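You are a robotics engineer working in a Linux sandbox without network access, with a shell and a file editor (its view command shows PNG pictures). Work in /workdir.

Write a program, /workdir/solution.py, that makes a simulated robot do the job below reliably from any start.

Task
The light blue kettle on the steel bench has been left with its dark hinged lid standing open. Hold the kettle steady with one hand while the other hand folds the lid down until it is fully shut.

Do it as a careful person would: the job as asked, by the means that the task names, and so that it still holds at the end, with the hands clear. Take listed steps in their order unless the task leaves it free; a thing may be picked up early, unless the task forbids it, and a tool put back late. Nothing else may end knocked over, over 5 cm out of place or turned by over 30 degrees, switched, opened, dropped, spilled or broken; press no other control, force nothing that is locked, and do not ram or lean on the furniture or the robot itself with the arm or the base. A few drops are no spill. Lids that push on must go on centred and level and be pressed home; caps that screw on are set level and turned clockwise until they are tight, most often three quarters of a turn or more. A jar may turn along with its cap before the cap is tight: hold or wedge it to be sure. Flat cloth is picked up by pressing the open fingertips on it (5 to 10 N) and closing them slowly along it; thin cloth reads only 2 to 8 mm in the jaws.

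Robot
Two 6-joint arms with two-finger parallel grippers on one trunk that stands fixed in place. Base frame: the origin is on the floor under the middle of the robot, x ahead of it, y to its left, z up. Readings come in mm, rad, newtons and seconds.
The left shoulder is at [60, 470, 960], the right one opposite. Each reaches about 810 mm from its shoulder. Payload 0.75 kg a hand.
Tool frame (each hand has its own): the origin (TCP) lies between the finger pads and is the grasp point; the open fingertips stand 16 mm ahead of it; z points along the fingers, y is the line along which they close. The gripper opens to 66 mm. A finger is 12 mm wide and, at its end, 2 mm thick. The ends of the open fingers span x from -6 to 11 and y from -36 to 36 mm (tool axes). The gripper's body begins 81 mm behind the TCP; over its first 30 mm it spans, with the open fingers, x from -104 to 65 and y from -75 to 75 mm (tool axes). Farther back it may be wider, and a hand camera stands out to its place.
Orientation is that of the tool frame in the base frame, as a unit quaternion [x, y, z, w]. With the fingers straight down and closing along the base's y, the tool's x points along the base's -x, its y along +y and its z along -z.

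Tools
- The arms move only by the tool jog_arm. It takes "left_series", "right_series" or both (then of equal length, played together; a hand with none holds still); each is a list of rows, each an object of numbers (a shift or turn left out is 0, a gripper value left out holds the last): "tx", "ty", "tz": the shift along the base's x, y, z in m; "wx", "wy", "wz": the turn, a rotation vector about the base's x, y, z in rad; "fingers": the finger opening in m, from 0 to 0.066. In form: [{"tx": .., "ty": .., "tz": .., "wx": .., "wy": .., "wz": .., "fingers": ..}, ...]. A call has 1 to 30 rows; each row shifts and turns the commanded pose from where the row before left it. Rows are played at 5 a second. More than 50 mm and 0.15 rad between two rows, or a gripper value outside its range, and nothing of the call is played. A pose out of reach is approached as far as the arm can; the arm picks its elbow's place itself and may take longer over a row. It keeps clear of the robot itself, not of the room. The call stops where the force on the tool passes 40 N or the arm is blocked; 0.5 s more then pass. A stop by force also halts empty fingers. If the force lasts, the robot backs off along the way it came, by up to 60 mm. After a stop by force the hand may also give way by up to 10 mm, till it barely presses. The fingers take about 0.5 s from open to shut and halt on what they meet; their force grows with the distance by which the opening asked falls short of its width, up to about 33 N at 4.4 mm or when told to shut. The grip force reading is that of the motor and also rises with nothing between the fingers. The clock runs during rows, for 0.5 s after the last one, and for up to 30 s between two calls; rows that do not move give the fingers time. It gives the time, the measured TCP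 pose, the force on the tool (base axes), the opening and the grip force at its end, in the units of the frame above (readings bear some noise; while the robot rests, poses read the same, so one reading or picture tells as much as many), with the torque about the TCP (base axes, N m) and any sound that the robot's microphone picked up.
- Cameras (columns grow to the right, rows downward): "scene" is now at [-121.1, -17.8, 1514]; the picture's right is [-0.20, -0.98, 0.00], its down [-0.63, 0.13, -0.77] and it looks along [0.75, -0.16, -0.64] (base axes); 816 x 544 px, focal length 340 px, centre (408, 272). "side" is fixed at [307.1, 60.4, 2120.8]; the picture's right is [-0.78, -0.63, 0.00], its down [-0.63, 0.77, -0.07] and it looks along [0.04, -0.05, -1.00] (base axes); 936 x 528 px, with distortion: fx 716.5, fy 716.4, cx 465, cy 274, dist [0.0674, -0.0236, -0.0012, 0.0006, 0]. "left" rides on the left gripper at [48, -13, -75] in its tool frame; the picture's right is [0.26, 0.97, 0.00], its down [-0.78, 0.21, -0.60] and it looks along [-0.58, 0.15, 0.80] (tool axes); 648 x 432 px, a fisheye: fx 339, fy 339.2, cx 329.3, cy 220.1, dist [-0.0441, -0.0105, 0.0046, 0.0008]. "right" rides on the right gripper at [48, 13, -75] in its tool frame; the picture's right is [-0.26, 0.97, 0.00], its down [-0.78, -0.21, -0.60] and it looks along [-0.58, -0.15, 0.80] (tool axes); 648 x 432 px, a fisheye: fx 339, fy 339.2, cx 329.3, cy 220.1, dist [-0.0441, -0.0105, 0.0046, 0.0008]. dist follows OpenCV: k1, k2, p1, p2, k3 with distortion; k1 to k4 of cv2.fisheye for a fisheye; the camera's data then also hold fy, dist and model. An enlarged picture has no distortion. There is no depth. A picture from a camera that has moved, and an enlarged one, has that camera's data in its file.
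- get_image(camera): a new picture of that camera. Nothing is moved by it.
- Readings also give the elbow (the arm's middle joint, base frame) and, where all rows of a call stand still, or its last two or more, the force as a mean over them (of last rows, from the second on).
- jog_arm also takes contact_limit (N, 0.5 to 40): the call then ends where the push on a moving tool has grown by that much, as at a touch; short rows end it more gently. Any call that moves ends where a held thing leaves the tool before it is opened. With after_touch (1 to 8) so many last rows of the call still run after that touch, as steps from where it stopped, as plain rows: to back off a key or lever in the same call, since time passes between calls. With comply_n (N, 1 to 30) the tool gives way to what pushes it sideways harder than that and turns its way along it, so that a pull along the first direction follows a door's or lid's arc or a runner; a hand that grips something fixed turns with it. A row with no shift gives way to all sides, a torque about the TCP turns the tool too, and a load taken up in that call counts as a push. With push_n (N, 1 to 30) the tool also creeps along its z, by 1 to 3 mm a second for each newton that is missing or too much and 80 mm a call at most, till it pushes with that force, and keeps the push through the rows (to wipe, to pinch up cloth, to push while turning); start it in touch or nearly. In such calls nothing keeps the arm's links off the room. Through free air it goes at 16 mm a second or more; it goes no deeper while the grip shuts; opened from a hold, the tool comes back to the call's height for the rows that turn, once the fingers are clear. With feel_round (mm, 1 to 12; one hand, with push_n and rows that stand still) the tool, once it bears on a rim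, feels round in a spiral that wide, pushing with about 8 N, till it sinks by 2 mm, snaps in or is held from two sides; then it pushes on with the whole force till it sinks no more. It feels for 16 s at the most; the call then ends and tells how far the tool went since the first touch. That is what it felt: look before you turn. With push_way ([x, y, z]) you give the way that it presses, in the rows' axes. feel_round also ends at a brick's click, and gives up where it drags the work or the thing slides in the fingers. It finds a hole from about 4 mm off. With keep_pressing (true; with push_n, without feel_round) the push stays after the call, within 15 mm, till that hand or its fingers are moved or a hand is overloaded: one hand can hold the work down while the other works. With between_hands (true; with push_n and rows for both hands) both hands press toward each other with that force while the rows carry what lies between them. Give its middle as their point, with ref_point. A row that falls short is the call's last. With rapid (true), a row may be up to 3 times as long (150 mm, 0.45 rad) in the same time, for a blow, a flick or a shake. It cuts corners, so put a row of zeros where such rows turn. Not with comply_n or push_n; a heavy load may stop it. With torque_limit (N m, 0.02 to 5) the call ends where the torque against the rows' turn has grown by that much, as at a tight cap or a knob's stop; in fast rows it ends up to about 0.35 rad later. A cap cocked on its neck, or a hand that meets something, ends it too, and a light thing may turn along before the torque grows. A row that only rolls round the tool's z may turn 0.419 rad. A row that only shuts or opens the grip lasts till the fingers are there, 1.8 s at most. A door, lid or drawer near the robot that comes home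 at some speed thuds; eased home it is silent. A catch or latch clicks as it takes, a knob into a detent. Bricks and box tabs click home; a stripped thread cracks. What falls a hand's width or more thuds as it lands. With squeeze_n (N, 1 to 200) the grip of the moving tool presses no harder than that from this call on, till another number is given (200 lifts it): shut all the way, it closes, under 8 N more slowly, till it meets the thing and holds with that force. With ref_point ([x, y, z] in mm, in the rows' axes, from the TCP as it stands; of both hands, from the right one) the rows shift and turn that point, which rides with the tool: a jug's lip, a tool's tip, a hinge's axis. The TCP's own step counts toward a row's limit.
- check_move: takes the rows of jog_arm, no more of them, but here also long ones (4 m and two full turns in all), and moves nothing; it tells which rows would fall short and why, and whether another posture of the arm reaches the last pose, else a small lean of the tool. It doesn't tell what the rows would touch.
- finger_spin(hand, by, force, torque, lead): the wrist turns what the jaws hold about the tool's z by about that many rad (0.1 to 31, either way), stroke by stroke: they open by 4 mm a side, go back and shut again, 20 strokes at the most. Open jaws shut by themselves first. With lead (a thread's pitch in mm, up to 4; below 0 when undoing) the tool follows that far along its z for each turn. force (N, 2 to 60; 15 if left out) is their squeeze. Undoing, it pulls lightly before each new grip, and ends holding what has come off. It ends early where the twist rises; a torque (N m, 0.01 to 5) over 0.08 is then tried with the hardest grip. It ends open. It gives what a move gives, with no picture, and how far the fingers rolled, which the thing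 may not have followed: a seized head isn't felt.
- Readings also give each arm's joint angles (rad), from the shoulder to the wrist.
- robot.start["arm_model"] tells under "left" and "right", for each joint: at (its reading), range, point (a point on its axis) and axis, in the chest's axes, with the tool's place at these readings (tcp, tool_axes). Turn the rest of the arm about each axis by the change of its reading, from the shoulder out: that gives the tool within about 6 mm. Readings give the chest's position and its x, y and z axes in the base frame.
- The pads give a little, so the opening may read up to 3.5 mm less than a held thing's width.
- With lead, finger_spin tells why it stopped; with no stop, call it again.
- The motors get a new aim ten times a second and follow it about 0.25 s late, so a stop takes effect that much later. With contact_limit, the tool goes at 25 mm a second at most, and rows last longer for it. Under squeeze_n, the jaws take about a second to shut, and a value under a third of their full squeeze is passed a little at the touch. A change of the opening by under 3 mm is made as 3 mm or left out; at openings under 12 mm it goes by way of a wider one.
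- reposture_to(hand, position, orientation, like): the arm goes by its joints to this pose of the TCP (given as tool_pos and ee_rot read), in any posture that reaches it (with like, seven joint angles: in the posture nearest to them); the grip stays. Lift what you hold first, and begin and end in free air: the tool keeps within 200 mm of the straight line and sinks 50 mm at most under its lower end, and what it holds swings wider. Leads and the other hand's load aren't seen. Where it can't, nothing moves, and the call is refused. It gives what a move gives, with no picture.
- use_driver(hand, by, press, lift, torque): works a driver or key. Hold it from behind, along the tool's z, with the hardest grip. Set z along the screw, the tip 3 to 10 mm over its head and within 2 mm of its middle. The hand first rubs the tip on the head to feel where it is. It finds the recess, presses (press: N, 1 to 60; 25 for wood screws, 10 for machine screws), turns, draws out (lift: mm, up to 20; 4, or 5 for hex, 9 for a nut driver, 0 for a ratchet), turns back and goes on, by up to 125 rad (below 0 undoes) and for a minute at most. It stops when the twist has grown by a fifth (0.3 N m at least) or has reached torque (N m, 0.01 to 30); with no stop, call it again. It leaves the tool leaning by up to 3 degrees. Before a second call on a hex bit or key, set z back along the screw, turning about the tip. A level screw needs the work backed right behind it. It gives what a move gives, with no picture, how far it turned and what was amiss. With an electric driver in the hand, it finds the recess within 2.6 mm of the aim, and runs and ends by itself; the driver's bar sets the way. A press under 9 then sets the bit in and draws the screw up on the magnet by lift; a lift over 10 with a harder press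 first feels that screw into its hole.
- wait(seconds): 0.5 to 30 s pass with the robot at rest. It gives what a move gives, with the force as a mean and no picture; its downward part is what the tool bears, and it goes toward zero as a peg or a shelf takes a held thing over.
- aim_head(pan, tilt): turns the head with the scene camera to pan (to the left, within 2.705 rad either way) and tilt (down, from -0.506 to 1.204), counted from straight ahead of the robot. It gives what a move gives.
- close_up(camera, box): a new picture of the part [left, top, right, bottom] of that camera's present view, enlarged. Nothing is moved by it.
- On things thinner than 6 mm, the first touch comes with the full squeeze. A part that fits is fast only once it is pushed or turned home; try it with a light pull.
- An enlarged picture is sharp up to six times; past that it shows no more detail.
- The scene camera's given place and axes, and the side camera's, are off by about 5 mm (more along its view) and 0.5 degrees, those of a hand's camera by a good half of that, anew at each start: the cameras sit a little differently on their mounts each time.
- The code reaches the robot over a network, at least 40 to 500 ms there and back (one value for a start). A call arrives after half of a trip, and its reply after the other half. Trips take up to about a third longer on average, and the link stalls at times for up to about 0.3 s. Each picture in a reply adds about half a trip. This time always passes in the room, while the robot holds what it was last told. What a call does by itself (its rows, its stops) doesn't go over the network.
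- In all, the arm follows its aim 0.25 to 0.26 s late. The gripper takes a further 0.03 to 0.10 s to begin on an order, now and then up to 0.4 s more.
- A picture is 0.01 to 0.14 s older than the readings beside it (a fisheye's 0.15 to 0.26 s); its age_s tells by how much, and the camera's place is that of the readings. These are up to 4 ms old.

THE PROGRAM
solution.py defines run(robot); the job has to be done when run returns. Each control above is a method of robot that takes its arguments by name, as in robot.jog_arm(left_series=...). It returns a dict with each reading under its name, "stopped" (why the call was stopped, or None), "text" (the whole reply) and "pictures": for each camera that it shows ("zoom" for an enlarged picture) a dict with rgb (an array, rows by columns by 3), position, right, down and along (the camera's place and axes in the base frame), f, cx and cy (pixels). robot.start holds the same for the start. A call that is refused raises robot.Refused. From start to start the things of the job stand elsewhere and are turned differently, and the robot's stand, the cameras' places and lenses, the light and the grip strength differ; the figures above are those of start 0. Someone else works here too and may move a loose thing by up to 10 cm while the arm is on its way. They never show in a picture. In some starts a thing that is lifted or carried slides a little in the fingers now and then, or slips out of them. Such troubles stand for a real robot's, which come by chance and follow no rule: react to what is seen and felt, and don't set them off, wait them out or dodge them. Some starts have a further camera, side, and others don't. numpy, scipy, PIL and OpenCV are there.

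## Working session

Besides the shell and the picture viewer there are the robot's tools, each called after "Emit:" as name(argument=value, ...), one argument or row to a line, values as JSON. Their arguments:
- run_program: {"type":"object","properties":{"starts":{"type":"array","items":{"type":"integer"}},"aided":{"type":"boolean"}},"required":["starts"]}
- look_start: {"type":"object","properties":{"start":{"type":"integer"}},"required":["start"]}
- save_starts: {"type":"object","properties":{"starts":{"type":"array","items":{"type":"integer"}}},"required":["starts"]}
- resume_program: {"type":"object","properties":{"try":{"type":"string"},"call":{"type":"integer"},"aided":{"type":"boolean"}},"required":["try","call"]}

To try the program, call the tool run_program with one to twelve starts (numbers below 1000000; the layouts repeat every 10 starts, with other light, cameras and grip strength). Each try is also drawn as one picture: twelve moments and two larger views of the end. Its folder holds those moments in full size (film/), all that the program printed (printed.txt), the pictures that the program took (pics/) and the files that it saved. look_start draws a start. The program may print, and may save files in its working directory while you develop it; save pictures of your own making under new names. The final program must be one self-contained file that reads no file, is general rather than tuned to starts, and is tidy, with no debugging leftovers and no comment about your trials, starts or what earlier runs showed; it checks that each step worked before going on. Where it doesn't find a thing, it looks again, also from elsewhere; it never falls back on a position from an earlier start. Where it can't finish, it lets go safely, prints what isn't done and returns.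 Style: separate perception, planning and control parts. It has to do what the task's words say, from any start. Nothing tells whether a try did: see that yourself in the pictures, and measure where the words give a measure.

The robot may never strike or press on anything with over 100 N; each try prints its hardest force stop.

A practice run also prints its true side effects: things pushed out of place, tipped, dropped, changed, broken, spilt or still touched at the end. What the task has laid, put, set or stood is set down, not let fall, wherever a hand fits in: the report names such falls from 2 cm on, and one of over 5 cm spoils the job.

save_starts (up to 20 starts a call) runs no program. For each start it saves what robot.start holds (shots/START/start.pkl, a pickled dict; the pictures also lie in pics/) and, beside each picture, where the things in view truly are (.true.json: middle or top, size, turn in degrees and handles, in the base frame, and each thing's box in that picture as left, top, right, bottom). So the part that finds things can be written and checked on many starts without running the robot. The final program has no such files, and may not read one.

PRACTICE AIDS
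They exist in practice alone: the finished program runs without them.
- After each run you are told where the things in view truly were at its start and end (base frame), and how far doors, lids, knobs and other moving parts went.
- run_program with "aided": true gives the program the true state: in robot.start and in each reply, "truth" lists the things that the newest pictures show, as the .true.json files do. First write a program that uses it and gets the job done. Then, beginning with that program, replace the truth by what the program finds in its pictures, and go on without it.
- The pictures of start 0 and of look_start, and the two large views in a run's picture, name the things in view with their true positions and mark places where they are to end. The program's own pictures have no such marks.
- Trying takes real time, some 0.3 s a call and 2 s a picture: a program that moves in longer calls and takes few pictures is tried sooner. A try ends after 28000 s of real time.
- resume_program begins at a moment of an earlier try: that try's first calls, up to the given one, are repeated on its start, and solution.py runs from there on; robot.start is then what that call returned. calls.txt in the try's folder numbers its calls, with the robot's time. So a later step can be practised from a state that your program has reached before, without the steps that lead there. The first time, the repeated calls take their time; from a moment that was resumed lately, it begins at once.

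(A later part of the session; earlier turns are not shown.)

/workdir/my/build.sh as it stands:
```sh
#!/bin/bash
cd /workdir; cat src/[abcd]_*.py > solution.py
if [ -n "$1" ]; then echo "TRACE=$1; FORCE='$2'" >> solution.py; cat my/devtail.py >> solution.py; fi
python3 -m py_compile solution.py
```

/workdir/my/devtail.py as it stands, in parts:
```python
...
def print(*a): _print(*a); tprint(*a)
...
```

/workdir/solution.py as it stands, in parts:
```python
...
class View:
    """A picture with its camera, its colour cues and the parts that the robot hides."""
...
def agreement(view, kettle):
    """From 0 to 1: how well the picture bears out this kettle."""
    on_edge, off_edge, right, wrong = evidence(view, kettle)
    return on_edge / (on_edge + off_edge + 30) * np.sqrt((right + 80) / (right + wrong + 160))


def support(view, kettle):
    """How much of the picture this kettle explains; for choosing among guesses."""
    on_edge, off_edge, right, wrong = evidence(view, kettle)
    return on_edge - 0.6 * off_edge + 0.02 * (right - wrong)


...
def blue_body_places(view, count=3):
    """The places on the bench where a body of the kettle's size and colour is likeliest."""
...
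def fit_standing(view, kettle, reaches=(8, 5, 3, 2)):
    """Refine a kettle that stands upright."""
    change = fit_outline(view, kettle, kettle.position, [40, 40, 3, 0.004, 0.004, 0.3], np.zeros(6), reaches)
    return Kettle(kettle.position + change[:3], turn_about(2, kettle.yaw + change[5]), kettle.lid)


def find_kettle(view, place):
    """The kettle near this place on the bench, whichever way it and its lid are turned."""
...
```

Emit:
run_program(
  starts=[30,31,32,33,34,35,36,37,38,39],
  aided=false,
)

```text
start 30: the program ran to its end; ended at 126 s after 61 calls; force stops 0; side effects: none; picture: runs/015_start30/film.png
truly, at the start (base frame, mm): kettle middle [446.0, 42.0, 998.0], turned 91.0 degrees; kettle lid middle [445.0, 64.0, 1156.0], turned to 82.0 degrees (shut 0.0, open 82.0); soup jug middle [350.0, 569.0, 963.0], turned -150.0 degrees; baking potato middle [381.0, -356.0, 928.0], turned -70.0 degrees; blue soup bowl middle [321.0, 300.0, 931.0], turned -90.0 degrees; small vegetable board middle [380.0, -350.0, 904.0], turned -90.0 degrees; microwave power dial middle [590.0, -453.0, 1094.0], turned to 180.0 degrees (shut 0.0, open 180.0); microwave timer dial middle [590.0, -453.0, 997.0], turned to 0.0 degrees (shut 0.0, open 300.0); soup kettle heat dial middle [538.0, 340.0, 952.0], turned to 210.0 degrees (shut 210.0, open 0.0); induction hob back right knob middle [305.0, 775.0, 965.0], turned to 0.0 degrees (shut 0.0, open 170.0); microwave door middle [618.0, -224.0, 1041.0], turned to 0.0 degrees (shut 0.0, open 100.0); soup kettle lid middle [713.0, 340.0, 1225.0], turned -90.0 degrees
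truly, at the end (base frame, mm): kettle middle [447.0, 42.0, 998.0], turned 91.0 degrees; kettle lid middle [447.0, 14.0, 1099.0], turned to -0.0 degrees (shut 0.0, open 82.0); soup jug middle [350.0, 569.0, 963.0], turned -150.0 degrees; blue soup bowl middle [321.0, 300.0, 931.0], turned -90.0 degrees; baking potato middle [381.0, -356.0, 928.0], turned -70.0 degrees; microwave power dial middle [590.0, -453.0, 1094.0], turned to 180.0 degrees (shut 0.0, open 180.0); small vegetable board middle [380.0, -350.0, 904.0], turned -90.0 degrees; soup kettle heat dial middle [538.0, 340.0, 952.0], turned to 210.0 degrees (shut 210.0, open 0.0); microwave timer dial middle [590.0, -453.0, 997.0], turned to 0.0 degrees (shut 0.0, open 300.0); microwave door middle [618.0, -224.0, 1041.0], turned to 0.0 degrees (shut 0.0, open 100.0); soup kettle lid middle [713.0, 340.0, 1225.0], turned -90.0 degrees
truly, parts that move: kettle lid turns from 0 (shut) to 82 (open) degrees: 82 at the start, -0 to 82 on the way, -0 at the end; microwave power dial turns from 0 (shut) to 180 (open) degrees: 180 at the start, 180 to 180 on the way, 180 at the end; microwave timer dial turns from 0 (shut) to 300 (open) degrees: 0 at the start, 0 to 0 on the way, 0 at the end; soup kettle heat dial turns from 210 (shut) to 0 (open) degrees: 210 at the start, 210 to 210 on the way, 210 at the end; induction hob back right knob turns from 0 (shut) to 170 (open) degrees: 0 at the start, 0 to 0 on the way, 0 at the end; microwave door turns from 0 (shut) to 100 (open) degrees: 0 at the start, 0 to 0 on the way, 0 at the end; kettle switch turns from 0 (shut) to 14 (open) degrees: 0 at the start, 0 to 0 on the way, 0 at the end
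Done: the lid is shut and the hands are clear.

start 31: the program ran to its end; ended at 113 s after 62 calls; force stops 0; side effects: none; picture: runs/015_start31/film.png
truly, at the start (base frame, mm): kettle middle [389.0, -72.0, 998.0], turned -124.0 degrees; kettle lid middle [377.0, -90.0, 1156.0], turned to 82.0 degrees (shut 0.0, open 82.0); soup jug middle [350.0, 569.0, 963.0], turned -150.0 degrees; baking potato middle [381.0, -356.0, 928.0], turned -70.0 degrees; small vegetable board middle [380.0, -350.0, 904.0], turned -90.0 degrees; microwave power dial middle [590.0, -453.0, 1094.0], turned to 180.0 degrees (shut 0.0, open 180.0); microwave timer dial middle [590.0, -453.0, 997.0], turned to 0.0 degrees (shut 0.0, open 300.0); soup kettle heat dial middle [538.0, 340.0, 952.0], turned to 210.0 degrees (shut 210.0, open 0.0); blue soup bowl middle [380.0, 204.0, 931.0], turned -90.0 degrees; induction hob back right knob middle [305.0, 775.0, 965.0], turned to 0.0 degrees (shut 0.0, open 170.0); microwave door middle [618.0, -224.0, 1041.0], turned to 0.0 degrees (shut 0.0, open 100.0); soup kettle lid middle [713.0, 340.0, 1225.0], turned -90.0 degrees
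truly, at the end (base frame, mm): kettle middle [391.0, -71.0, 998.0], turned -124.0 degrees; kettle lid middle [407.0, -48.0, 1099.0], turned to -0.0 degrees (shut 0.0, open 82.0); soup jug middle [350.0, 569.0, 963.0], turned -150.0 degrees; baking potato middle [381.0, -356.0, 928.0], turned -70.0 degrees; small vegetable board middle [380.0, -350.0, 904.0], turned -90.0 degrees; microwave power dial middle [590.0, -453.0, 1094.0], turned to 180.0 degrees (shut 0.0, open 180.0); microwave timer dial middle [590.0, -453.0, 997.0], turned to 0.0 degrees (shut 0.0, open 300.0); soup kettle heat dial middle [538.0, 340.0, 952.0], turned to 210.0 degrees (shut 210.0, open 0.0); induction hob back right knob middle [305.0, 775.0, 965.0], turned to 0.0 degrees (shut 0.0, open 170.0); blue soup bowl middle [380.0, 204.0, 931.0], turned -90.0 degrees; microwave door middle [618.0, -224.0, 1041.0], turned to 0.0 degrees (shut 0.0, open 100.0); soup kettle lid middle [713.0, 340.0, 1225.0], turned -90.0 degrees
truly, parts that move: kettle lid turns from 0 (shut) to 82 (open) degrees: 82 at the start, -0 to 82 on the way, -0 at the end; microwave power dial turns from 0 (shut) to 180 (open) degrees: 180 at the start, 180 to 180 on the way, 180 at the end; microwave timer dial turns from 0 (shut) to 300 (open) degrees: 0 at the start, 0 to 0 on the way, 0 at the end; soup kettle heat dial turns from 210 (shut) to 0 (open) degrees: 210 at the start, 210 to 210 on the way, 210 at the end; induction hob back right knob turns from 0 (shut) to 170 (open) degrees: 0 at the start, 0 to 0 on the way, 0 at the end; microwave door turns from 0 (shut) to 100 (open) degrees: 0 at the start, 0 to 0 on the way, 0 at the end; kettle switch turns from 0 (shut) to 14 (open) degrees: 0 at the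 start, 0 to 0 on the way, 0 at the end
Done: the lid is shut and the hands are clear.

start 32: the program ran to its end; ended at 129 s after 61 calls; force stops 0; side effects: none; picture: runs/015_start32/film.png
truly, at the start (base frame, mm): kettle middle [466.0, -15.0, 998.0], turned -180.0 degrees; kettle lid middle [444.0, -16.0, 1156.0], turned to 82.0 degrees (shut 0.0, open 82.0); soup jug middle [350.0, 569.0, 963.0], turned -150.0 degrees; baking potato middle [381.0, -356.0, 928.0], turned -70.0 degrees; blue soup bowl middle [318.0, 300.0, 931.0], turned -90.0 degrees; small vegetable board middle [380.0, -350.0, 904.0], turned -90.0 degrees; microwave power dial middle [590.0, -453.0, 1094.0], turned to 180.0 degrees (shut 0.0, open 180.0); microwave timer dial middle [590.0, -453.0, 997.0], turned to 0.0 degrees (shut 0.0, open 300.0); soup kettle heat dial middle [538.0, 340.0, 952.0], turned to 210.0 degrees (shut 210.0, open 0.0); induction hob back right knob middle [305.0, 775.0, 965.0], turned to 0.0 degrees (shut 0.0, open 170.0); microwave door middle [618.0, -224.0, 1041.0], turned to 0.0 degrees (shut 0.0, open 100.0); soup kettle lid middle [713.0, 340.0, 1225.0], turned -90.0 degrees
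truly, at the end (base frame, mm): kettle middle [466.0, -16.0, 998.0], turned 180.0 degrees; kettle lid middle [494.0, -17.0, 1099.0], turned to -0.0 degrees (shut 0.0, open 82.0); soup jug middle [350.0, 569.0, 963.0], turned -150.0 degrees; baking potato middle [381.0, -356.0, 928.0], turned -70.0 degrees; blue soup bowl middle [318.0, 300.0, 931.0], turned -90.0 degrees; microwave power dial middle [590.0, -453.0, 1094.0], turned to 180.0 degrees (shut 0.0, open 180.0); small vegetable board middle [380.0, -350.0, 904.0], turned -90.0 degrees; microwave timer dial middle [590.0, -453.0, 997.0], turned to 0.0 degrees (shut 0.0, open 300.0); soup kettle heat dial middle [538.0, 340.0, 952.0], turned to 210.0 degrees (shut 210.0, open 0.0); induction hob back right knob middle [305.0, 775.0, 965.0], turned to 0.0 degrees (shut 0.0, open 170.0); soup kettle lid middle [713.0, 340.0, 1225.0], turned -90.0 degrees; microwave door middle [618.0, -224.0, 1041.0], turned to 0.0 degrees (shut 0.0, open 100.0)
truly, parts that move: kettle lid turns from 0 (shut) to 82 (open) degrees: 82 at the start, -0 to 82 on the way, -0 at the end; microwave power dial turns from 0 (shut) to 180 (open) degrees: 180 at the start, 180 to 180 on the way, 180 at the end; microwave timer dial turns from 0 (shut) to 300 (open) degrees: 0 at the start, 0 to 0 on the way, 0 at the end; soup kettle heat dial turns from 210 (shut) to 0 (open) degrees: 210 at the start, 210 to 210 on the way, 210 at the end; induction hob back right knob turns from 0 (shut) to 170 (open) degrees: 0 at the start, 0 to 0 on the way, 0 at the end; microwave door turns from 0 (shut) to 100 (open) degrees: 0 at the start, 0 to 0 on the way, 0 at the end; kettle switch turns from 0 (shut) to 14 (open) degrees: 0 at the start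, 0 to 0 on the way, 0 at the end; microwave turntable turns from 0 (shut) to 90 (open) degrees: 0 at the start, 0 to 0 on the way, 0 at the end
Done: the lid is shut and the hands are clear.

start 33: the program ran to its end; ended at 117 s after 60 calls; force stops 0; side effects: none; picture: runs/015_start33/film.png
truly, at the start (base frame, mm): kettle middle [389.0, -25.0, 998.0], turned -130.0 degrees; kettle lid middle [375.0, -42.0, 1156.0], turned to 82.0 degrees (shut 0.0, open 82.0); soup jug middle [350.0, 569.0, 963.0], turned -150.0 degrees; baking potato middle [381.0, -356.0, 928.0], turned -70.0 degrees; small vegetable board middle [380.0, -350.0, 904.0], turned -90.0 degrees; microwave power dial middle [590.0, -453.0, 1094.0], turned to 180.0 degrees (shut 0.0, open 180.0); blue soup bowl middle [448.0, 300.0, 931.0], turned -90.0 degrees; microwave timer dial middle [590.0, -453.0, 997.0], turned to 0.0 degrees (shut 0.0, open 300.0); soup kettle heat dial middle [538.0, 340.0, 952.0], turned to 210.0 degrees (shut 210.0, open 0.0); induction hob back right knob middle [305.0, 775.0, 965.0], turned to 0.0 degrees (shut 0.0, open 170.0); microwave door middle [618.0, -224.0, 1041.0], turned to 0.0 degrees (shut 0.0, open 100.0); soup kettle lid middle [713.0, 340.0, 1225.0], turned -90.0 degrees
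truly, at the end (base frame, mm): kettle middle [389.0, -24.0, 998.0], turned -130.0 degrees; kettle lid middle [408.0, -3.0, 1099.0], turned to -0.0 degrees (shut 0.0, open 82.0); soup jug middle [350.0, 569.0, 963.0], turned -150.0 degrees; baking potato middle [381.0, -356.0, 928.0], turned -70.0 degrees; small vegetable board middle [380.0, -350.0, 904.0], turned -90.0 degrees; microwave power dial middle [590.0, -453.0, 1094.0], turned to 180.0 degrees (shut 0.0, open 180.0); microwave timer dial middle [590.0, -453.0, 997.0], turned to 0.0 degrees (shut 0.0, open 300.0); blue soup bowl middle [448.0, 300.0, 931.0], turned -90.0 degrees; soup kettle heat dial middle [538.0, 340.0, 952.0], turned to 210.0 degrees (shut 210.0, open 0.0); induction hob back right knob middle [305.0, 775.0, 965.0], turned to 0.0 degrees (shut 0.0, open 170.0); microwave door middle [618.0, -224.0, 1041.0], turned to 0.0 degrees (shut 0.0, open 100.0); soup kettle lid middle [713.0, 340.0, 1225.0], turned -90.0 degrees
truly, parts that move: kettle lid turns from 0 (shut) to 82 (open) degrees: 82 at the start, -0 to 82 on the way, -0 at the end; microwave power dial turns from 0 (shut) to 180 (open) degrees: 180 at the start, 180 to 180 on the way, 180 at the end; microwave timer dial turns from 0 (shut) to 300 (open) degrees: 0 at the start, 0 to 0 on the way, 0 at the end; soup kettle heat dial turns from 210 (shut) to 0 (open) degrees: 210 at the start, 210 to 210 on the way, 210 at the end; induction hob back right knob turns from 0 (shut) to 170 (open) degrees: 0 at the start, 0 to 0 on the way, 0 at the end; microwave door turns from 0 (shut) to 100 (open) degrees: 0 at the start, 0 to 0 on the way, 0 at the end; kettle switch turns from 0 (shut) to 14 (open) degrees: 0 at the start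, 0 to 0 on the way, 0 at the end
Done: the lid is shut and the hands are clear.

start 34: the program ran to its end; ended at 124 s after 61 calls; force stops 0; side effects: none; picture: runs/015_start34/film.png
truly, at the start (base frame, mm): kettle middle [413.0, -84.0, 998.0], turned -135.0 degrees; kettle lid middle [398.0, -100.0, 1156.0], turned to 82.0 degrees (shut 0.0, open 82.0); soup jug middle [350.0, 569.0, 963.0], turned -150.0 degrees; baking potato middle [381.0, -356.0, 928.0], turned -70.0 degrees; small vegetable board middle [380.0, -350.0, 904.0], turned -90.0 degrees; microwave power dial middle [590.0, -453.0, 1094.0], turned to 180.0 degrees (shut 0.0, open 180.0); blue soup bowl middle [449.0, 300.0, 931.0], turned -90.0 degrees; microwave timer dial middle [590.0, -453.0, 997.0], turned to 0.0 degrees (shut 0.0, open 300.0); soup kettle heat dial middle [538.0, 340.0, 952.0], turned to 210.0 degrees (shut 210.0, open 0.0); induction hob back right knob middle [305.0, 775.0, 965.0], turned to 0.0 degrees (shut 0.0, open 170.0); microwave door middle [618.0, -224.0, 1041.0], turned to 0.0 degrees (shut 0.0, open 100.0); soup kettle lid middle [713.0, 340.0, 1225.0], turned -90.0 degrees
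truly, at the end (base frame, mm): kettle middle [414.0, -85.0, 998.0], turned -133.0 degrees; kettle lid middle [433.0, -65.0, 1099.0], turned to -0.0 degrees (shut 0.0, open 82.0); soup jug middle [350.0, 569.0, 963.0], turned -150.0 degrees; baking potato middle [381.0, -356.0, 928.0], turned -70.0 degrees; small vegetable board middle [380.0, -350.0, 904.0], turned -90.0 degrees; microwave power dial middle [590.0, -453.0, 1094.0], turned to 180.0 degrees (shut 0.0, open 180.0); microwave timer dial middle [590.0, -453.0, 997.0], turned to 0.0 degrees (shut 0.0, open 300.0); blue soup bowl middle [449.0, 300.0, 931.0], turned -90.0 degrees; soup kettle heat dial middle [538.0, 340.0, 952.0], turned to 210.0 degrees (shut 210.0, open 0.0); induction hob back right knob middle [305.0, 775.0, 965.0], turned to 0.0 degrees (shut 0.0, open 170.0); microwave door middle [618.0, -224.0, 1041.0], turned to 0.0 degrees (shut 0.0, open 100.0); soup kettle lid middle [713.0, 340.0, 1225.0], turned -90.0 degrees
truly, parts that move: kettle lid turns from 0 (shut) to 82 (open) degrees: 82 at the start, -0 to 82 on the way, -0 at the end; microwave power dial turns from 0 (shut) to 180 (open) degrees: 180 at the start, 180 to 180 on the way, 180 at the end; microwave timer dial turns from 0 (shut) to 300 (open) degrees: 0 at the start, 0 to 0 on the way, 0 at the end; soup kettle heat dial turns from 210 (shut) to 0 (open) degrees: 210 at the start, 210 to 210 on the way, 210 at the end; induction hob back right knob turns from 0 (shut) to 170 (open) degrees: 0 at the start, 0 to 0 on the way, 0 at the end; microwave door turns from 0 (shut) to 100 (open) degrees: 0 at the start, 0 to 0 on the way, 0 at the end; kettle switch turns from 0 (shut) to 14 (open) degrees: 0 at the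 start, 0 to 0 on the way, 0 at the end; microwave turntable turns from 0 (shut) to 90 (open) degrees: 0 at the start, 0 to 0 on the way, 0 at the end
Done: the lid is shut and the hands are clear.

start 35: the program ran to its end; ended at 130 s after 65 calls; force stops 0; side effects: none; picture: runs/015_start35/film.png
truly, at the start (base frame, mm): kettle middle [367.0, -22.0, 998.0], turned -137.0 degrees; kettle lid middle [352.0, -37.0, 1156.0], turned to 82.0 degrees (shut 0.0, open 82.0); soup jug middle [350.0, 469.0, 963.0], turned -150.0 degrees; baking potato middle [381.0, -456.0, 928.0], turned -70.0 degrees; small vegetable board middle [380.0, -450.0, 904.0], turned -90.0 degrees; induction hob back right knob middle [305.0, 675.0, 965.0], turned to 0.0 degrees (shut 0.0, open 170.0); blue soup bowl middle [380.0, 283.0, 931.0], turned -90.0 degrees; microwave power dial middle [590.0, -553.0, 1094.0], turned to 180.0 degrees (shut 0.0, open 180.0); microwave timer dial middle [590.0, -553.0, 997.0], turned to 0.0 degrees (shut 0.0, open 300.0); microwave door middle [618.0, -324.0, 1041.0], turned to 0.0 degrees (shut 0.0, open 100.0); soup kettle heat dial middle [538.0, 240.0, 952.0], turned to 210.0 degrees (shut 210.0, open 0.0); induction hob front right knob middle [305.0, 815.0, 965.0], turned to 0.0 degrees (shut 0.0, open 170.0)
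truly, at the end (base frame, mm): kettle middle [362.0, -16.0, 998.0], turned -134.0 degrees; kettle lid middle [382.0, 4.0, 1099.0], turned to -0.0 degrees (shut 0.0, open 82.0); soup jug middle [350.0, 469.0, 963.0], turned -150.0 degrees; baking potato middle [381.0, -456.0, 928.0], turned -70.0 degrees; small vegetable board middle [380.0, -450.0, 904.0], turned -90.0 degrees; induction hob back right knob middle [305.0, 675.0, 965.0], turned to 0.0 degrees (shut 0.0, open 170.0); microwave power dial middle [590.0, -553.0, 1094.0], turned to 180.0 degrees (shut 0.0, open 180.0); blue soup bowl middle [380.0, 283.0, 931.0], turned -90.0 degrees; microwave timer dial middle [590.0, -553.0, 997.0], turned to 0.0 degrees (shut 0.0, open 300.0); microwave door middle [618.0, -324.0, 1041.0], turned to 0.0 degrees (shut 0.0, open 100.0); induction hob front right knob middle [305.0, 815.0, 965.0], turned to 0.0 degrees (shut 0.0, open 170.0); soup kettle heat dial middle [538.0, 240.0, 952.0], turned to 210.0 degrees (shut 210.0, open 0.0)
truly, parts that move: kettle lid turns from 0 (shut) to 82 (open) degrees: 82 at the start, -0 to 82 on the way, -0 at the end; induction hob back right knob turns from 0 (shut) to 170 (open) degrees: 0 at the start, 0 to 0 on the way, 0 at the end; microwave power dial turns from 0 (shut) to 180 (open) degrees: 180 at the start, 180 to 180 on the way, 180 at the end; microwave timer dial turns from 0 (shut) to 300 (open) degrees: 0 at the start, 0 to 0 on the way, 0 at the end; microwave door turns from 0 (shut) to 100 (open) degrees: 0 at the start, 0 to 0 on the way, 0 at the end; soup kettle heat dial turns from 210 (shut) to 0 (open) degrees: 210 at the start, 210 to 210 on the way, 210 at the end; induction hob front right knob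 turns from 0 (shut) to 170 (open) degrees: 0 at the start, 0 to 0 on the way, 0 at the end; kettle switch turns from 0 (shut) to 14 (open) degrees: 0 at the start, 0 to 0 on the way, 0 at the end
Done: the lid is shut and the hands are clear.

start 36: the program ran to its end; ended at 110 s after 63 calls; force stops 0; side effects: none; picture: runs/015_start36/film.png
truly, at the start (base frame, mm): kettle middle [506.0, 8.0, 998.0], turned 148.0 degrees; kettle lid middle [487.0, 19.0, 1156.0], turned to 82.0 degrees (shut 0.0, open 82.0); blue soup bowl middle [430.0, 337.0, 931.0], turned -90.0 degrees; soup jug middle [400.0, 719.0, 963.0], turned -150.0 degrees; soup kettle heat dial middle [588.0, 490.0, 952.0], turned to 210.0 degrees (shut 210.0, open 0.0); baking potato middle [431.0, -206.0, 928.0], turned -70.0 degrees; microwave power dial middle [640.0, -304.0, 1094.0], turned to 180.0 degrees (shut 0.0, open 180.0); small vegetable board middle [430.0, -200.0, 904.0], turned -90.0 degrees; microwave timer dial middle [640.0, -304.0, 997.0], turned to 0.0 degrees (shut 0.0, open 300.0)
truly, at the end (base frame, mm): kettle middle [506.0, 6.0, 998.0], turned 149.0 degrees; kettle lid middle [530.0, -9.0, 1099.0], turned to -0.0 degrees (shut 0.0, open 82.0); blue soup bowl middle [430.0, 337.0, 931.0], turned -90.0 degrees; soup jug middle [400.0, 719.0, 963.0], turned -150.0 degrees; soup kettle heat dial middle [588.0, 490.0, 952.0], turned to 210.0 degrees (shut 210.0, open 0.0); baking potato middle [431.0, -206.0, 928.0], turned -70.0 degrees; microwave power dial middle [640.0, -304.0, 1094.0], turned to 180.0 degrees (shut 0.0, open 180.0); small vegetable board middle [430.0, -200.0, 904.0], turned -90.0 degrees; microwave timer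 dial middle [640.0, -304.0, 997.0], turned to 0.0 degrees (shut 0.0, open 300.0)
truly, parts that move: kettle lid turns from 0 (shut) to 82 (open) degrees: 82 at the start, -0 to 82 on the way, -0 at the end; soup kettle heat dial turns from 210 (shut) to 0 (open) degrees: 210 at the start, 210 to 210 on the way, 210 at the end; microwave power dial turns from 0 (shut) to 180 (open) degrees: 180 at the start, 180 to 180 on the way, 180 at the end; microwave timer dial turns from 0 (shut) to 300 (open) degrees: 0 at the start, 0 to 0 on the way, 0 at the end; kettle switch turns from 0 (shut) to 14 (open) degrees: 0 at the start, 0 to 0 on the way, 0 at the end; microwave door turns from 0 (shut) to 100 (open) degrees: 0 at the start, 0 to 0 on the way, 0 at the end; microwave turntable turns from 0 (shut) to 90 (open) degrees: 0 at the start, 0 to 0 on the way, 0 at the end
Done: the lid is shut and the hands are clear.

start 37: the program ran to its end; ended at 140 s after 62 calls; force stops 0; side effects: none; picture: runs/015_start37/film.png
truly, at the start (base frame, mm): kettle middle [506.0, -54.0, 998.0], turned 34.0 degrees; kettle lid middle [524.0, -42.0, 1156.0], turned to 82.0 degrees (shut 0.0, open 82.0); soup jug middle [400.0, 569.0, 963.0], turned -150.0 degrees; baking potato middle [431.0, -356.0, 928.0], turned -70.0 degrees; small vegetable board middle [430.0, -350.0, 904.0], turned -90.0 degrees; microwave power dial middle [640.0, -453.0, 1094.0], turned to 180.0 degrees (shut 0.0, open 180.0); induction hob back right knob middle [355.0, 775.0, 965.0], turned to 0.0 degrees (shut 0.0, open 170.0); soup kettle heat dial middle [588.0, 340.0, 952.0], turned to 210.0 degrees (shut 210.0, open 0.0); microwave timer dial middle [640.0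, -453.0, 997.0], turned to 0.0 degrees (shut 0.0, open 300.0); blue soup bowl middle [430.0, 174.0, 931.0], turned -90.0 degrees
truly, at the end (base frame, mm): kettle middle [506.0, -55.0, 998.0], turned 34.0 degrees; kettle lid middle [482.0, -70.0, 1099.0], turned to -0.0 degrees (shut 0.0, open 82.0); soup jug middle [400.0, 569.0, 963.0], turned -150.0 degrees; baking potato middle [431.0, -356.0, 928.0], turned -70.0 degrees; small vegetable board middle [430.0, -350.0, 904.0], turned -90.0 degrees; microwave power dial middle [640.0, -453.0, 1094.0], turned to 180.0 degrees (shut 0.0, open 180.0); induction hob back right knob middle [355.0, 775.0, 965.0], turned to 0.0 degrees (shut 0.0, open 170.0); soup kettle heat dial middle [588.0, 340.0, 952.0], turned to 210.0 degrees (shut 210.0, open 0.0); microwave timer dial middle [640.0, -453.0, 997.0], turned to 0.0 degrees (shut 0.0, open 300.0); blue soup bowl middle [430.0, 174.0, 931.0], turned -90.0 degrees
truly, parts that move: kettle lid turns from 0 (shut) to 82 (open) degrees: 82 at the start, -0 to 82 on the way, -0 at the end; microwave power dial turns from 0 (shut) to 180 (open) degrees: 180 at the start, 180 to 180 on the way, 180 at the end; induction hob back right knob turns from 0 (shut) to 170 (open) degrees: 0 at the start, 0 to 0 on the way, 0 at the end; soup kettle heat dial turns from 210 (shut) to 0 (open) degrees: 210 at the start, 210 to 210 on the way, 210 at the end; microwave timer dial turns from 0 (shut) to 300 (open) degrees: 0 at the start, 0 to 0 on the way, 0 at the end; kettle switch turns from 0 (shut) to 14 (open) degrees: 0 at the start, 0 to 0 on the way, 0 at the end; microwave door turns from 0 (shut) to 100 (open) degrees: 0 at the start, 0 to 0 on the way, 0 at the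 end; microwave turntable turns from 0 (shut) to 90 (open) degrees: 0 at the start, 0 to 0 on the way, 0 at the end
Done: the lid is shut and the hands are clear.

start 38: the program ran to its end; ended at 110 s after 63 calls; force stops 0; side effects: none; picture: runs/015_start38/film.png
truly, at the start (base frame, mm): kettle middle [460.0, -61.0, 998.0], turned 164.0 degrees; kettle lid middle [439.0, -56.0, 1156.0], turned to 82.0 degrees (shut 0.0, open 82.0); soup jug middle [350.0, 569.0, 963.0], turned -150.0 degrees; baking potato middle [381.0, -356.0, 928.0], turned -70.0 degrees; small vegetable board middle [380.0, -350.0, 904.0], turned -90.0 degrees; microwave power dial middle [590.0, -453.0, 1094.0], turned to 180.0 degrees (shut 0.0, open 180.0); blue soup bowl middle [380.0, 261.0, 931.0], turned -90.0 degrees; microwave timer dial middle [590.0, -453.0, 997.0], turned to 0.0 degrees (shut 0.0, open 300.0); soup kettle heat dial middle [538.0, 340.0, 952.0], turned to 210.0 degrees (shut 210.0, open 0.0); induction hob back right knob middle [305.0, 775.0, 965.0], turned to 0.0 degrees (shut 0.0, open 170.0); microwave door middle [618.0, -224.0, 1041.0], turned to 0.0 degrees (shut 0.0, open 100.0); soup kettle lid middle [713.0, 340.0, 1225.0], turned -90.0 degrees
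truly, at the end (base frame, mm): kettle middle [460.0, -63.0, 998.0], turned 165.0 degrees; kettle lid middle [487.0, -71.0, 1099.0], turned to -0.0 degrees (shut 0.0, open 82.0); soup jug middle [350.0, 569.0, 963.0], turned -150.0 degrees; baking potato middle [381.0, -356.0, 928.0], turned -70.0 degrees; small vegetable board middle [380.0, -350.0, 904.0], turned -90.0 degrees; microwave power dial middle [590.0, -453.0, 1094.0], turned to 180.0 degrees (shut 0.0, open 180.0); blue soup bowl middle [380.0, 261.0, 931.0], turned -90.0 degrees; microwave timer dial middle [590.0, -453.0, 997.0], turned to 0.0 degrees (shut 0.0, open 300.0); soup kettle heat dial middle [538.0, 340.0, 952.0], turned to 210.0 degrees (shut 210.0, open 0.0); induction hob back right knob middle [305.0, 775.0, 965.0], turned to 0.0 degrees (shut 0.0, open 170.0); microwave door middle [618.0, -224.0, 1041.0], turned to 0.0 degrees (shut 0.0, open 100.0); soup kettle lid middle [713.0, 340.0, 1225.0], turned -90.0 degrees
truly, parts that move: kettle lid turns from 0 (shut) to 82 (open) degrees: 82 at the start, -0 to 82 on the way, -0 at the end; microwave power dial turns from 0 (shut) to 180 (open) degrees: 180 at the start, 180 to 180 on the way, 180 at the end; microwave timer dial turns from 0 (shut) to 300 (open) degrees: 0 at the start, 0 to 0 on the way, 0 at the end; soup kettle heat dial turns from 210 (shut) to 0 (open) degrees: 210 at the start, 210 to 210 on the way, 210 at the end; induction hob back right knob turns from 0 (shut) to 170 (open) degrees: 0 at the start, 0 to 0 on the way, 0 at the end; microwave door turns from 0 (shut) to 100 (open) degrees: 0 at the start, 0 to 0 on the way, 0 at the end; kettle switch turns from 0 (shut) to 14 (open) degrees: 0 at the start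, 0 to 0 on the way, 0 at the end; microwave turntable turns from 0 (shut) to 90 (open) degrees: 0 at the start, 0 to 0 on the way, 0 at the end
Done: the lid is shut and the hands are clear.

start 39: the program ran to its end; ended at 134 s after 68 calls; force stops 0; side effects: none; picture: runs/015_start39/film.png
truly, at the start (base frame, mm): kettle middle [375.0, 2.0, 998.0], turned 169.0 degrees; kettle lid middle [354.0, 6.0, 1156.0], turned to 82.0 degrees (shut 0.0, open 82.0); soup jug middle [350.0, 619.0, 963.0], turned -150.0 degrees; blue soup bowl middle [380.0, 317.0, 931.0], turned -90.0 degrees; baking potato middle [381.0, -306.0, 928.0], turned -70.0 degrees; microwave power dial middle [590.0, -403.0, 1094.0], turned to 180.0 degrees (shut 0.0, open 180.0); small vegetable board middle [380.0, -300.0, 904.0], turned -90.0 degrees; soup kettle heat dial middle [538.0, 390.0, 952.0], turned to 210.0 degrees (shut 210.0, open 0.0); microwave timer dial middle [590.0, -403.0, 997.0], turned to 0.0 degrees (shut 0.0, open 300.0); induction hob back right knob middle [305.0, 825.0, 965.0], turned to 0.0 degrees (shut 0.0, open 170.0); soup kettle lid middle [713.0, 390.0, 1225.0], turned -90.0 degrees; kettle switch middle [371.0, 102.0, 922.0], turned to 0.0 degrees (shut 0.0, open 14.0); soup kettle middle [713.0, 390.0, 1050.0], turned -90.0 degrees; microwave door middle [618.0, -174.0, 1041.0], turned to 0.0 degrees (shut 0.0, open 100.0)
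truly, at the end (base frame, mm): kettle middle [375.0, 1.0, 998.0], turned 169.0 degrees; kettle lid middle [403.0, -5.0, 1099.0], turned to -0.0 degrees (shut 0.0, open 82.0); soup jug middle [350.0, 619.0, 963.0], turned -150.0 degrees; blue soup bowl middle [380.0, 317.0, 931.0], turned -90.0 degrees; baking potato middle [381.0, -306.0, 928.0], turned -70.0 degrees; microwave power dial middle [590.0, -403.0, 1094.0], turned to 180.0 degrees (shut 0.0, open 180.0); soup kettle heat dial middle [538.0, 390.0, 952.0], turned to 210.0 degrees (shut 210.0, open 0.0); small vegetable board middle [380.0, -300.0, 904.0], turned -90.0 degrees; microwave timer dial middle [590.0, -403.0, 997.0], turned to 0.0 degrees (shut 0.0, open 300.0); soup kettle lid middle [713.0, 390.0, 1225.0], turned -90.0 degrees; soup kettle middle [713.0, 390.0, 1050.0], turned -90.0 degrees
truly, parts that move: kettle lid turns from 0 (shut) to 82 (open) degrees: 82 at the start, -0 to 82 on the way, -0 at the end; microwave power dial turns from 0 (shut) to 180 (open) degrees: 180 at the start, 180 to 180 on the way, 180 at the end; soup kettle heat dial turns from 210 (shut) to 0 (open) degrees: 210 at the start, 210 to 210 on the way, 210 at the end; microwave timer dial turns from 0 (shut) to 300 (open) degrees: 0 at the start, 0 to 0 on the way, 0 at the end; induction hob back right knob turns from 0 (shut) to 170 (open) degrees: 0 at the start, 0 to 0 on the way, 0 at the end; kettle switch turns from 0 (shut) to 14 (open) degrees: 0 at the start, 0 to 0 on the way, 0 at the end; microwave door turns from 0 (shut) to 100 (open) degrees: 0 at the start, 0 to 0 on the way, 0 at the end; microwave turntable turns from 0 (shut) to 90 (open) degrees: 0 at the start, 0 to 0 on the way, 0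 at the end
Done: the lid is shut and the hands are clear.
```

View /workdir/runs/015_start35/film.png

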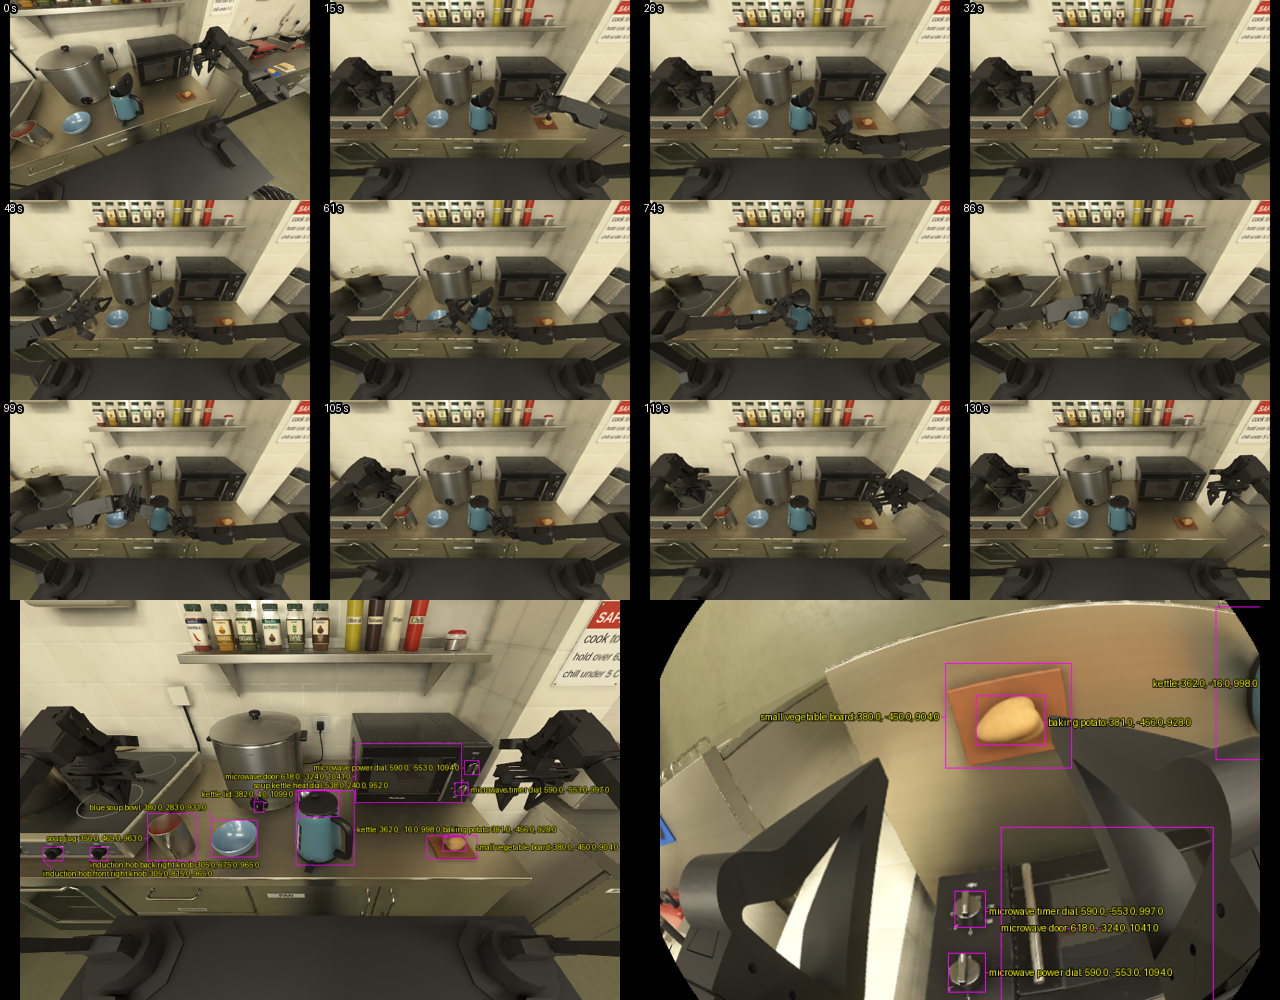

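View /workdir/runs/015_start37/film.png

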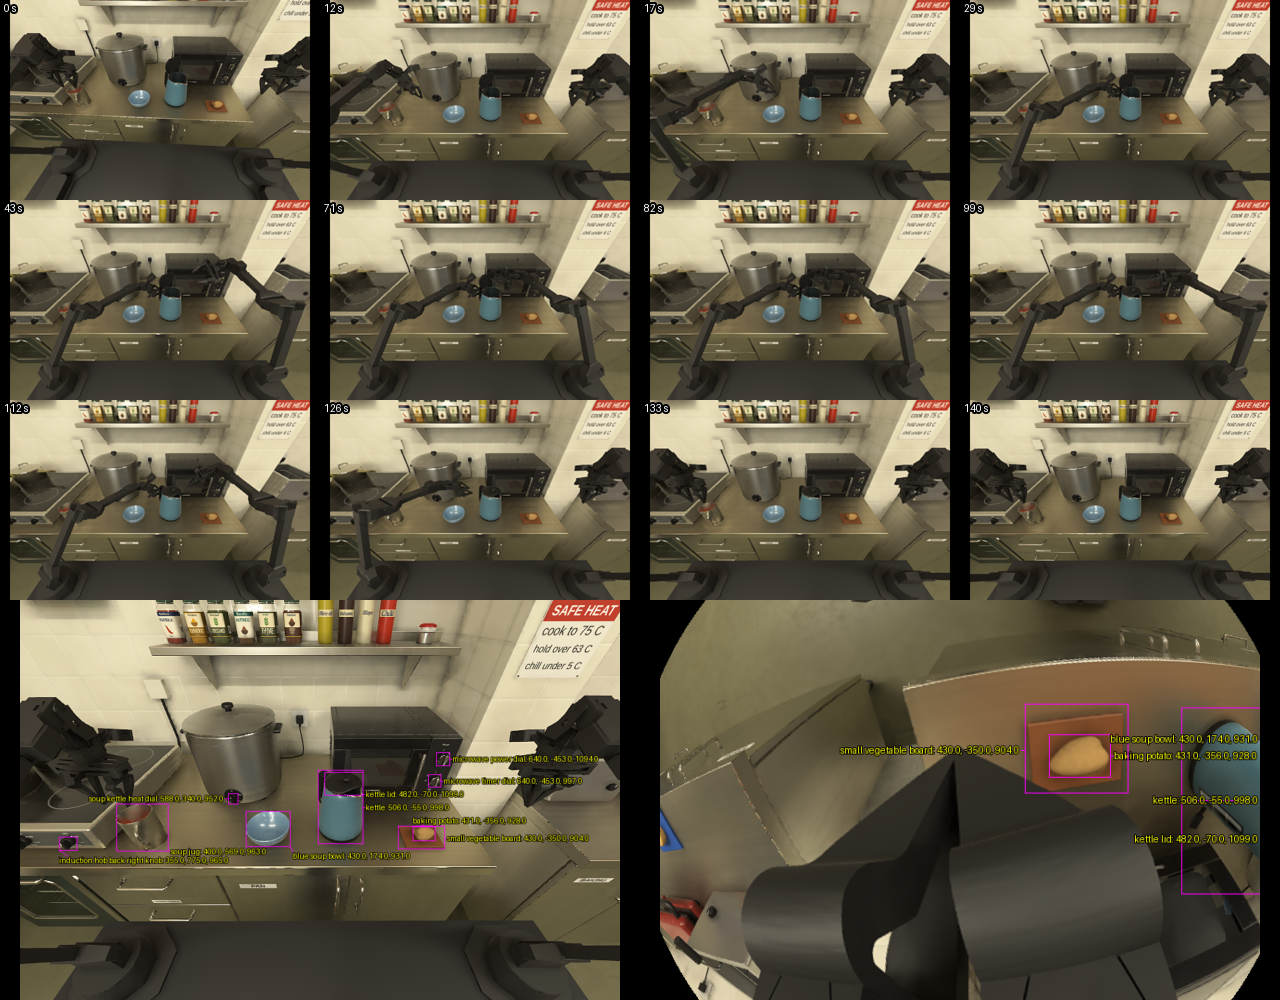

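```bash
cd /workdir; ls runs/015_start35 runs/015_start35/pics; cut -c1-170 runs/015_start35/calls.txt
```

```text
runs/015_start35:
calls.txt
film
film.png
pics
printed.txt
solution.py

runs/015_start35/pics:
000_left.json
000_left.png
000_right.json
000_right.png
000_scene.json
000_scene.png
000_side.json
000_side.png
002_scene.json
002_scene.png
003_zoom.json
003_zoom.png
006_zoom.json
006_zoom.png
008_zoom.json
008_zoom.png
010_zoom.json
010_zoom.png
013_zoom.json
013_zoom.png
015_zoom.json
015_zoom.png
018_right.json
018_right.png
020_right.json
020_right.png
023_right.json
023_right.png
028_zoom.json
028_zoom.png
031_zoom.json
031_zoom.png
033_zoom.json
033_zoom.png
036_zoom.json
036_zoom.png
038_zoom.json
038_zoom.png
039_left.json
039_left.png
043_left.json
043_left.png
045_left.json
045_left.png
059_zoom.json
059_zoom.png
075_zoom.json
075_zoom.png
080_scene.json
080_scene.png
081_zoom.json
081_zoom.png
082_zoom.json
082_zoom.png
1 1.5 s aim_head
2 1.8 s get_image
3 2.4 s close_up
4 15.2 s jog_arm
5 15.5 s close_up
6 17.6 s jog_arm
7 17.9 s close_up
8 19.8 s jog_arm
9 20.2 s close_up
10 21.9 s jog_arm
11 22.2 s close_up
12 23.9 s jog_arm
13 24.2 s close_up
14 25.9 s jog_arm
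15 26.3 s get_image
16 28.8 s jog_arm
17 29.1 s get_image
18 31.7 s jog_arm
19 32.0 s get_image
20 36.3 s jog_arm
21 43.4 s jog_arm
22 48.2 s jog_arm
23 48.5 s close_up
24 51.2 s jog_arm
25 51.5 s close_up
26 53.5 s jog_arm
27 53.8 s close_up
28 55.5 s jog_arm
29 55.8 s close_up
30 57.5 s jog_arm
31 57.8 s close_up
32 58.5 s get_image
33 61.2 s jog_arm
34 62.3 s jog_arm
35 62.6 s get_image
36 65.1 s jog_arm
37 65.4 s get_image
38 67.5 s jog_arm
39 71.1 s jog_arm
40 74.3 s jog_arm
41 75.4 s jog_arm
42 80.8 s jog_arm
43 82.2 s jog_arm
44 83.5 s jog_arm
45 85.3 s jog_arm
46 86.3 s jog_arm
47 86.6 s close_up
48 88.9 s jog_arm
49 90.7 s jog_arm
50 92.5 s jog_arm
51 94.5 s jog_arm
52 95.8 s jog_arm
53 96.8 s jog_arm
54 98.5 s jog_arm
55 105.4 s jog_arm
56 107.2 s jog_arm
57 109.3 s jog_arm
58 111.9 s jog_arm
59 112.2 s close_up
60 119.4 s jog_arm
61 122.0 s jog_arm
62 123.3 s aim_head
63 123.6 s get_image
64 124.2 s close_up
65 129.9 s close_up
```

```bash
cd /workdir; export OMP_NUM_THREADS=1; cat runs/015_start35/pics/003_zoom.json; echo; cat > my/t_shift.py <<'EOF'
import sys,json,glob
sys.path.insert(0,'/workdir')
import numpy as np
from PIL import Image
import solution as S
from dataclasses import replace
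def load(f):
    j=json.load(open(f[:-4]+'.json')); j['rgb']=np.array(Image.open(f).convert('RGB')); return j
d=sys.argv[1]
fs=sorted(glob.glob(d+'/pics/*_zoom.png'))
sc=S.View(load(sorted(glob.glob(d+'/pics/*_scene.png'))[1]))
k=S.find_kettle(S.View(load(fs[0])),S.blue_body_places(sc)[0])
for f in fs:
    v=S.View(load(f))
    n=max((S.fit_standing(v,replace(k,lid=l)) for l in (0,S.LID_OPEN)),key=lambda q:S.support(v,q))
    print(f[-12:],(n.position-k.position).round(1),round(np.degrees(n.yaw-k.yaw),1),round(np.degrees(n.lid)),round(S.agreement(v,n),2))
EOF
python3 my/t_shift.py runs/015_start35; python3 - <<'EOF'
from PIL import Image
d='/workdir/runs/015_start35/pics/'
n=['020_right','023_right','028_zoom','045_left','059_zoom','081_zoom']
W=Image.new('RGB',(1620,720))
for i,x in enumerate(n): W.paste(Image.open(d+x+'.png').resize((540,360)),(i%3*540,i//3*360))
W.save('/workdir/my/m35.png')
EOF
```

```text
{"position": [-118.5, 0.1, 1515.7], "right": [0.0004, -1.0, 0.0], "down": [-0.628, -0.0002, -0.7782], "along": [0.7782, 0.0003, -0.628], "f": 934.5, "cx": 420.3, "cy": 215.1, "age_s": 0.019}
003_zoom.png [-0.3  0.   0.4] -0.0 82 0.86
006_zoom.png [-0.1 -0.   0.3] -0.0 82 0.86
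008_zoom.png [-0.2 -0.   0.3] -0.0 82 0.85
010_zoom.png [-0.2 -0.   0.4] -0.0 82 0.86
013_zoom.png [-0.2 -0.   0.4] -0.0 82 0.87
015_zoom.png [-0.1 -0.   0.4] -0.0 82 0.86
028_zoom.png [-0.2  0.7  0.2] -0.8 82 0.78
031_zoom.png [-0.1  0.7  0.1] -0.8 82 0.79
033_zoom.png [-0.1  0.7  0.2] -0.8 82 0.8
036_zoom.png [-0.   0.8  0.2] -0.8 82 0.79
038_zoom.png [-0.   0.8  0.1] -0.7 82 0.77
059_zoom.png [-6.1  6.2  0.4] 2.4 0 0.61
075_zoom.png [-6.4  6.3  0.7] 2.4 0 0.86
081_zoom.png [-6.6  6.4  0.7] 2.5 0 0.87
082_zoom.png [-6.3  6.4  0.6] 2.5 0 0.86
```

View /workdir/my/m35.png

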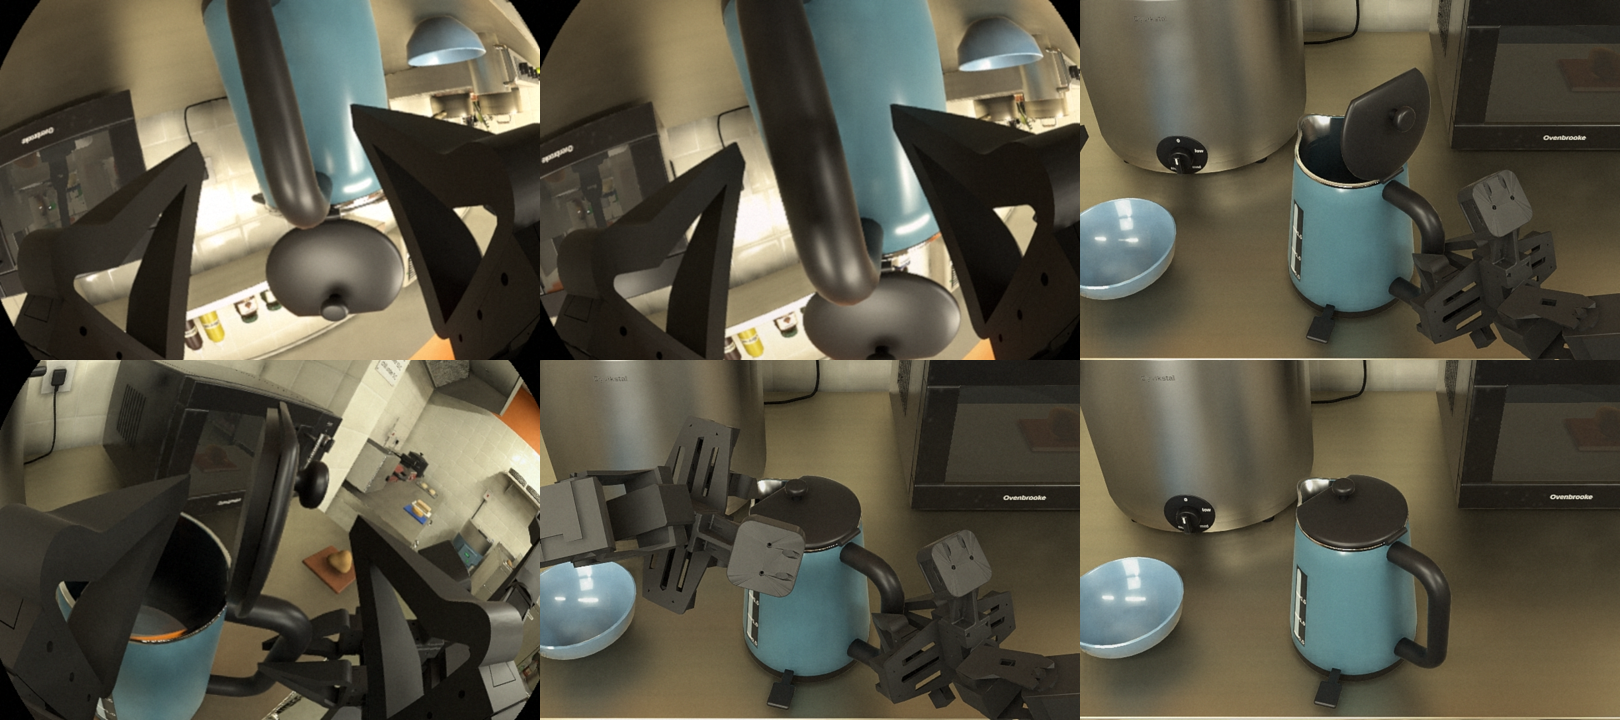

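```bash
cd /workdir; cp solution.py my/final_v1.py; cp -r src my/src_v1; my/build.sh 2
```

```text
(no output)
```

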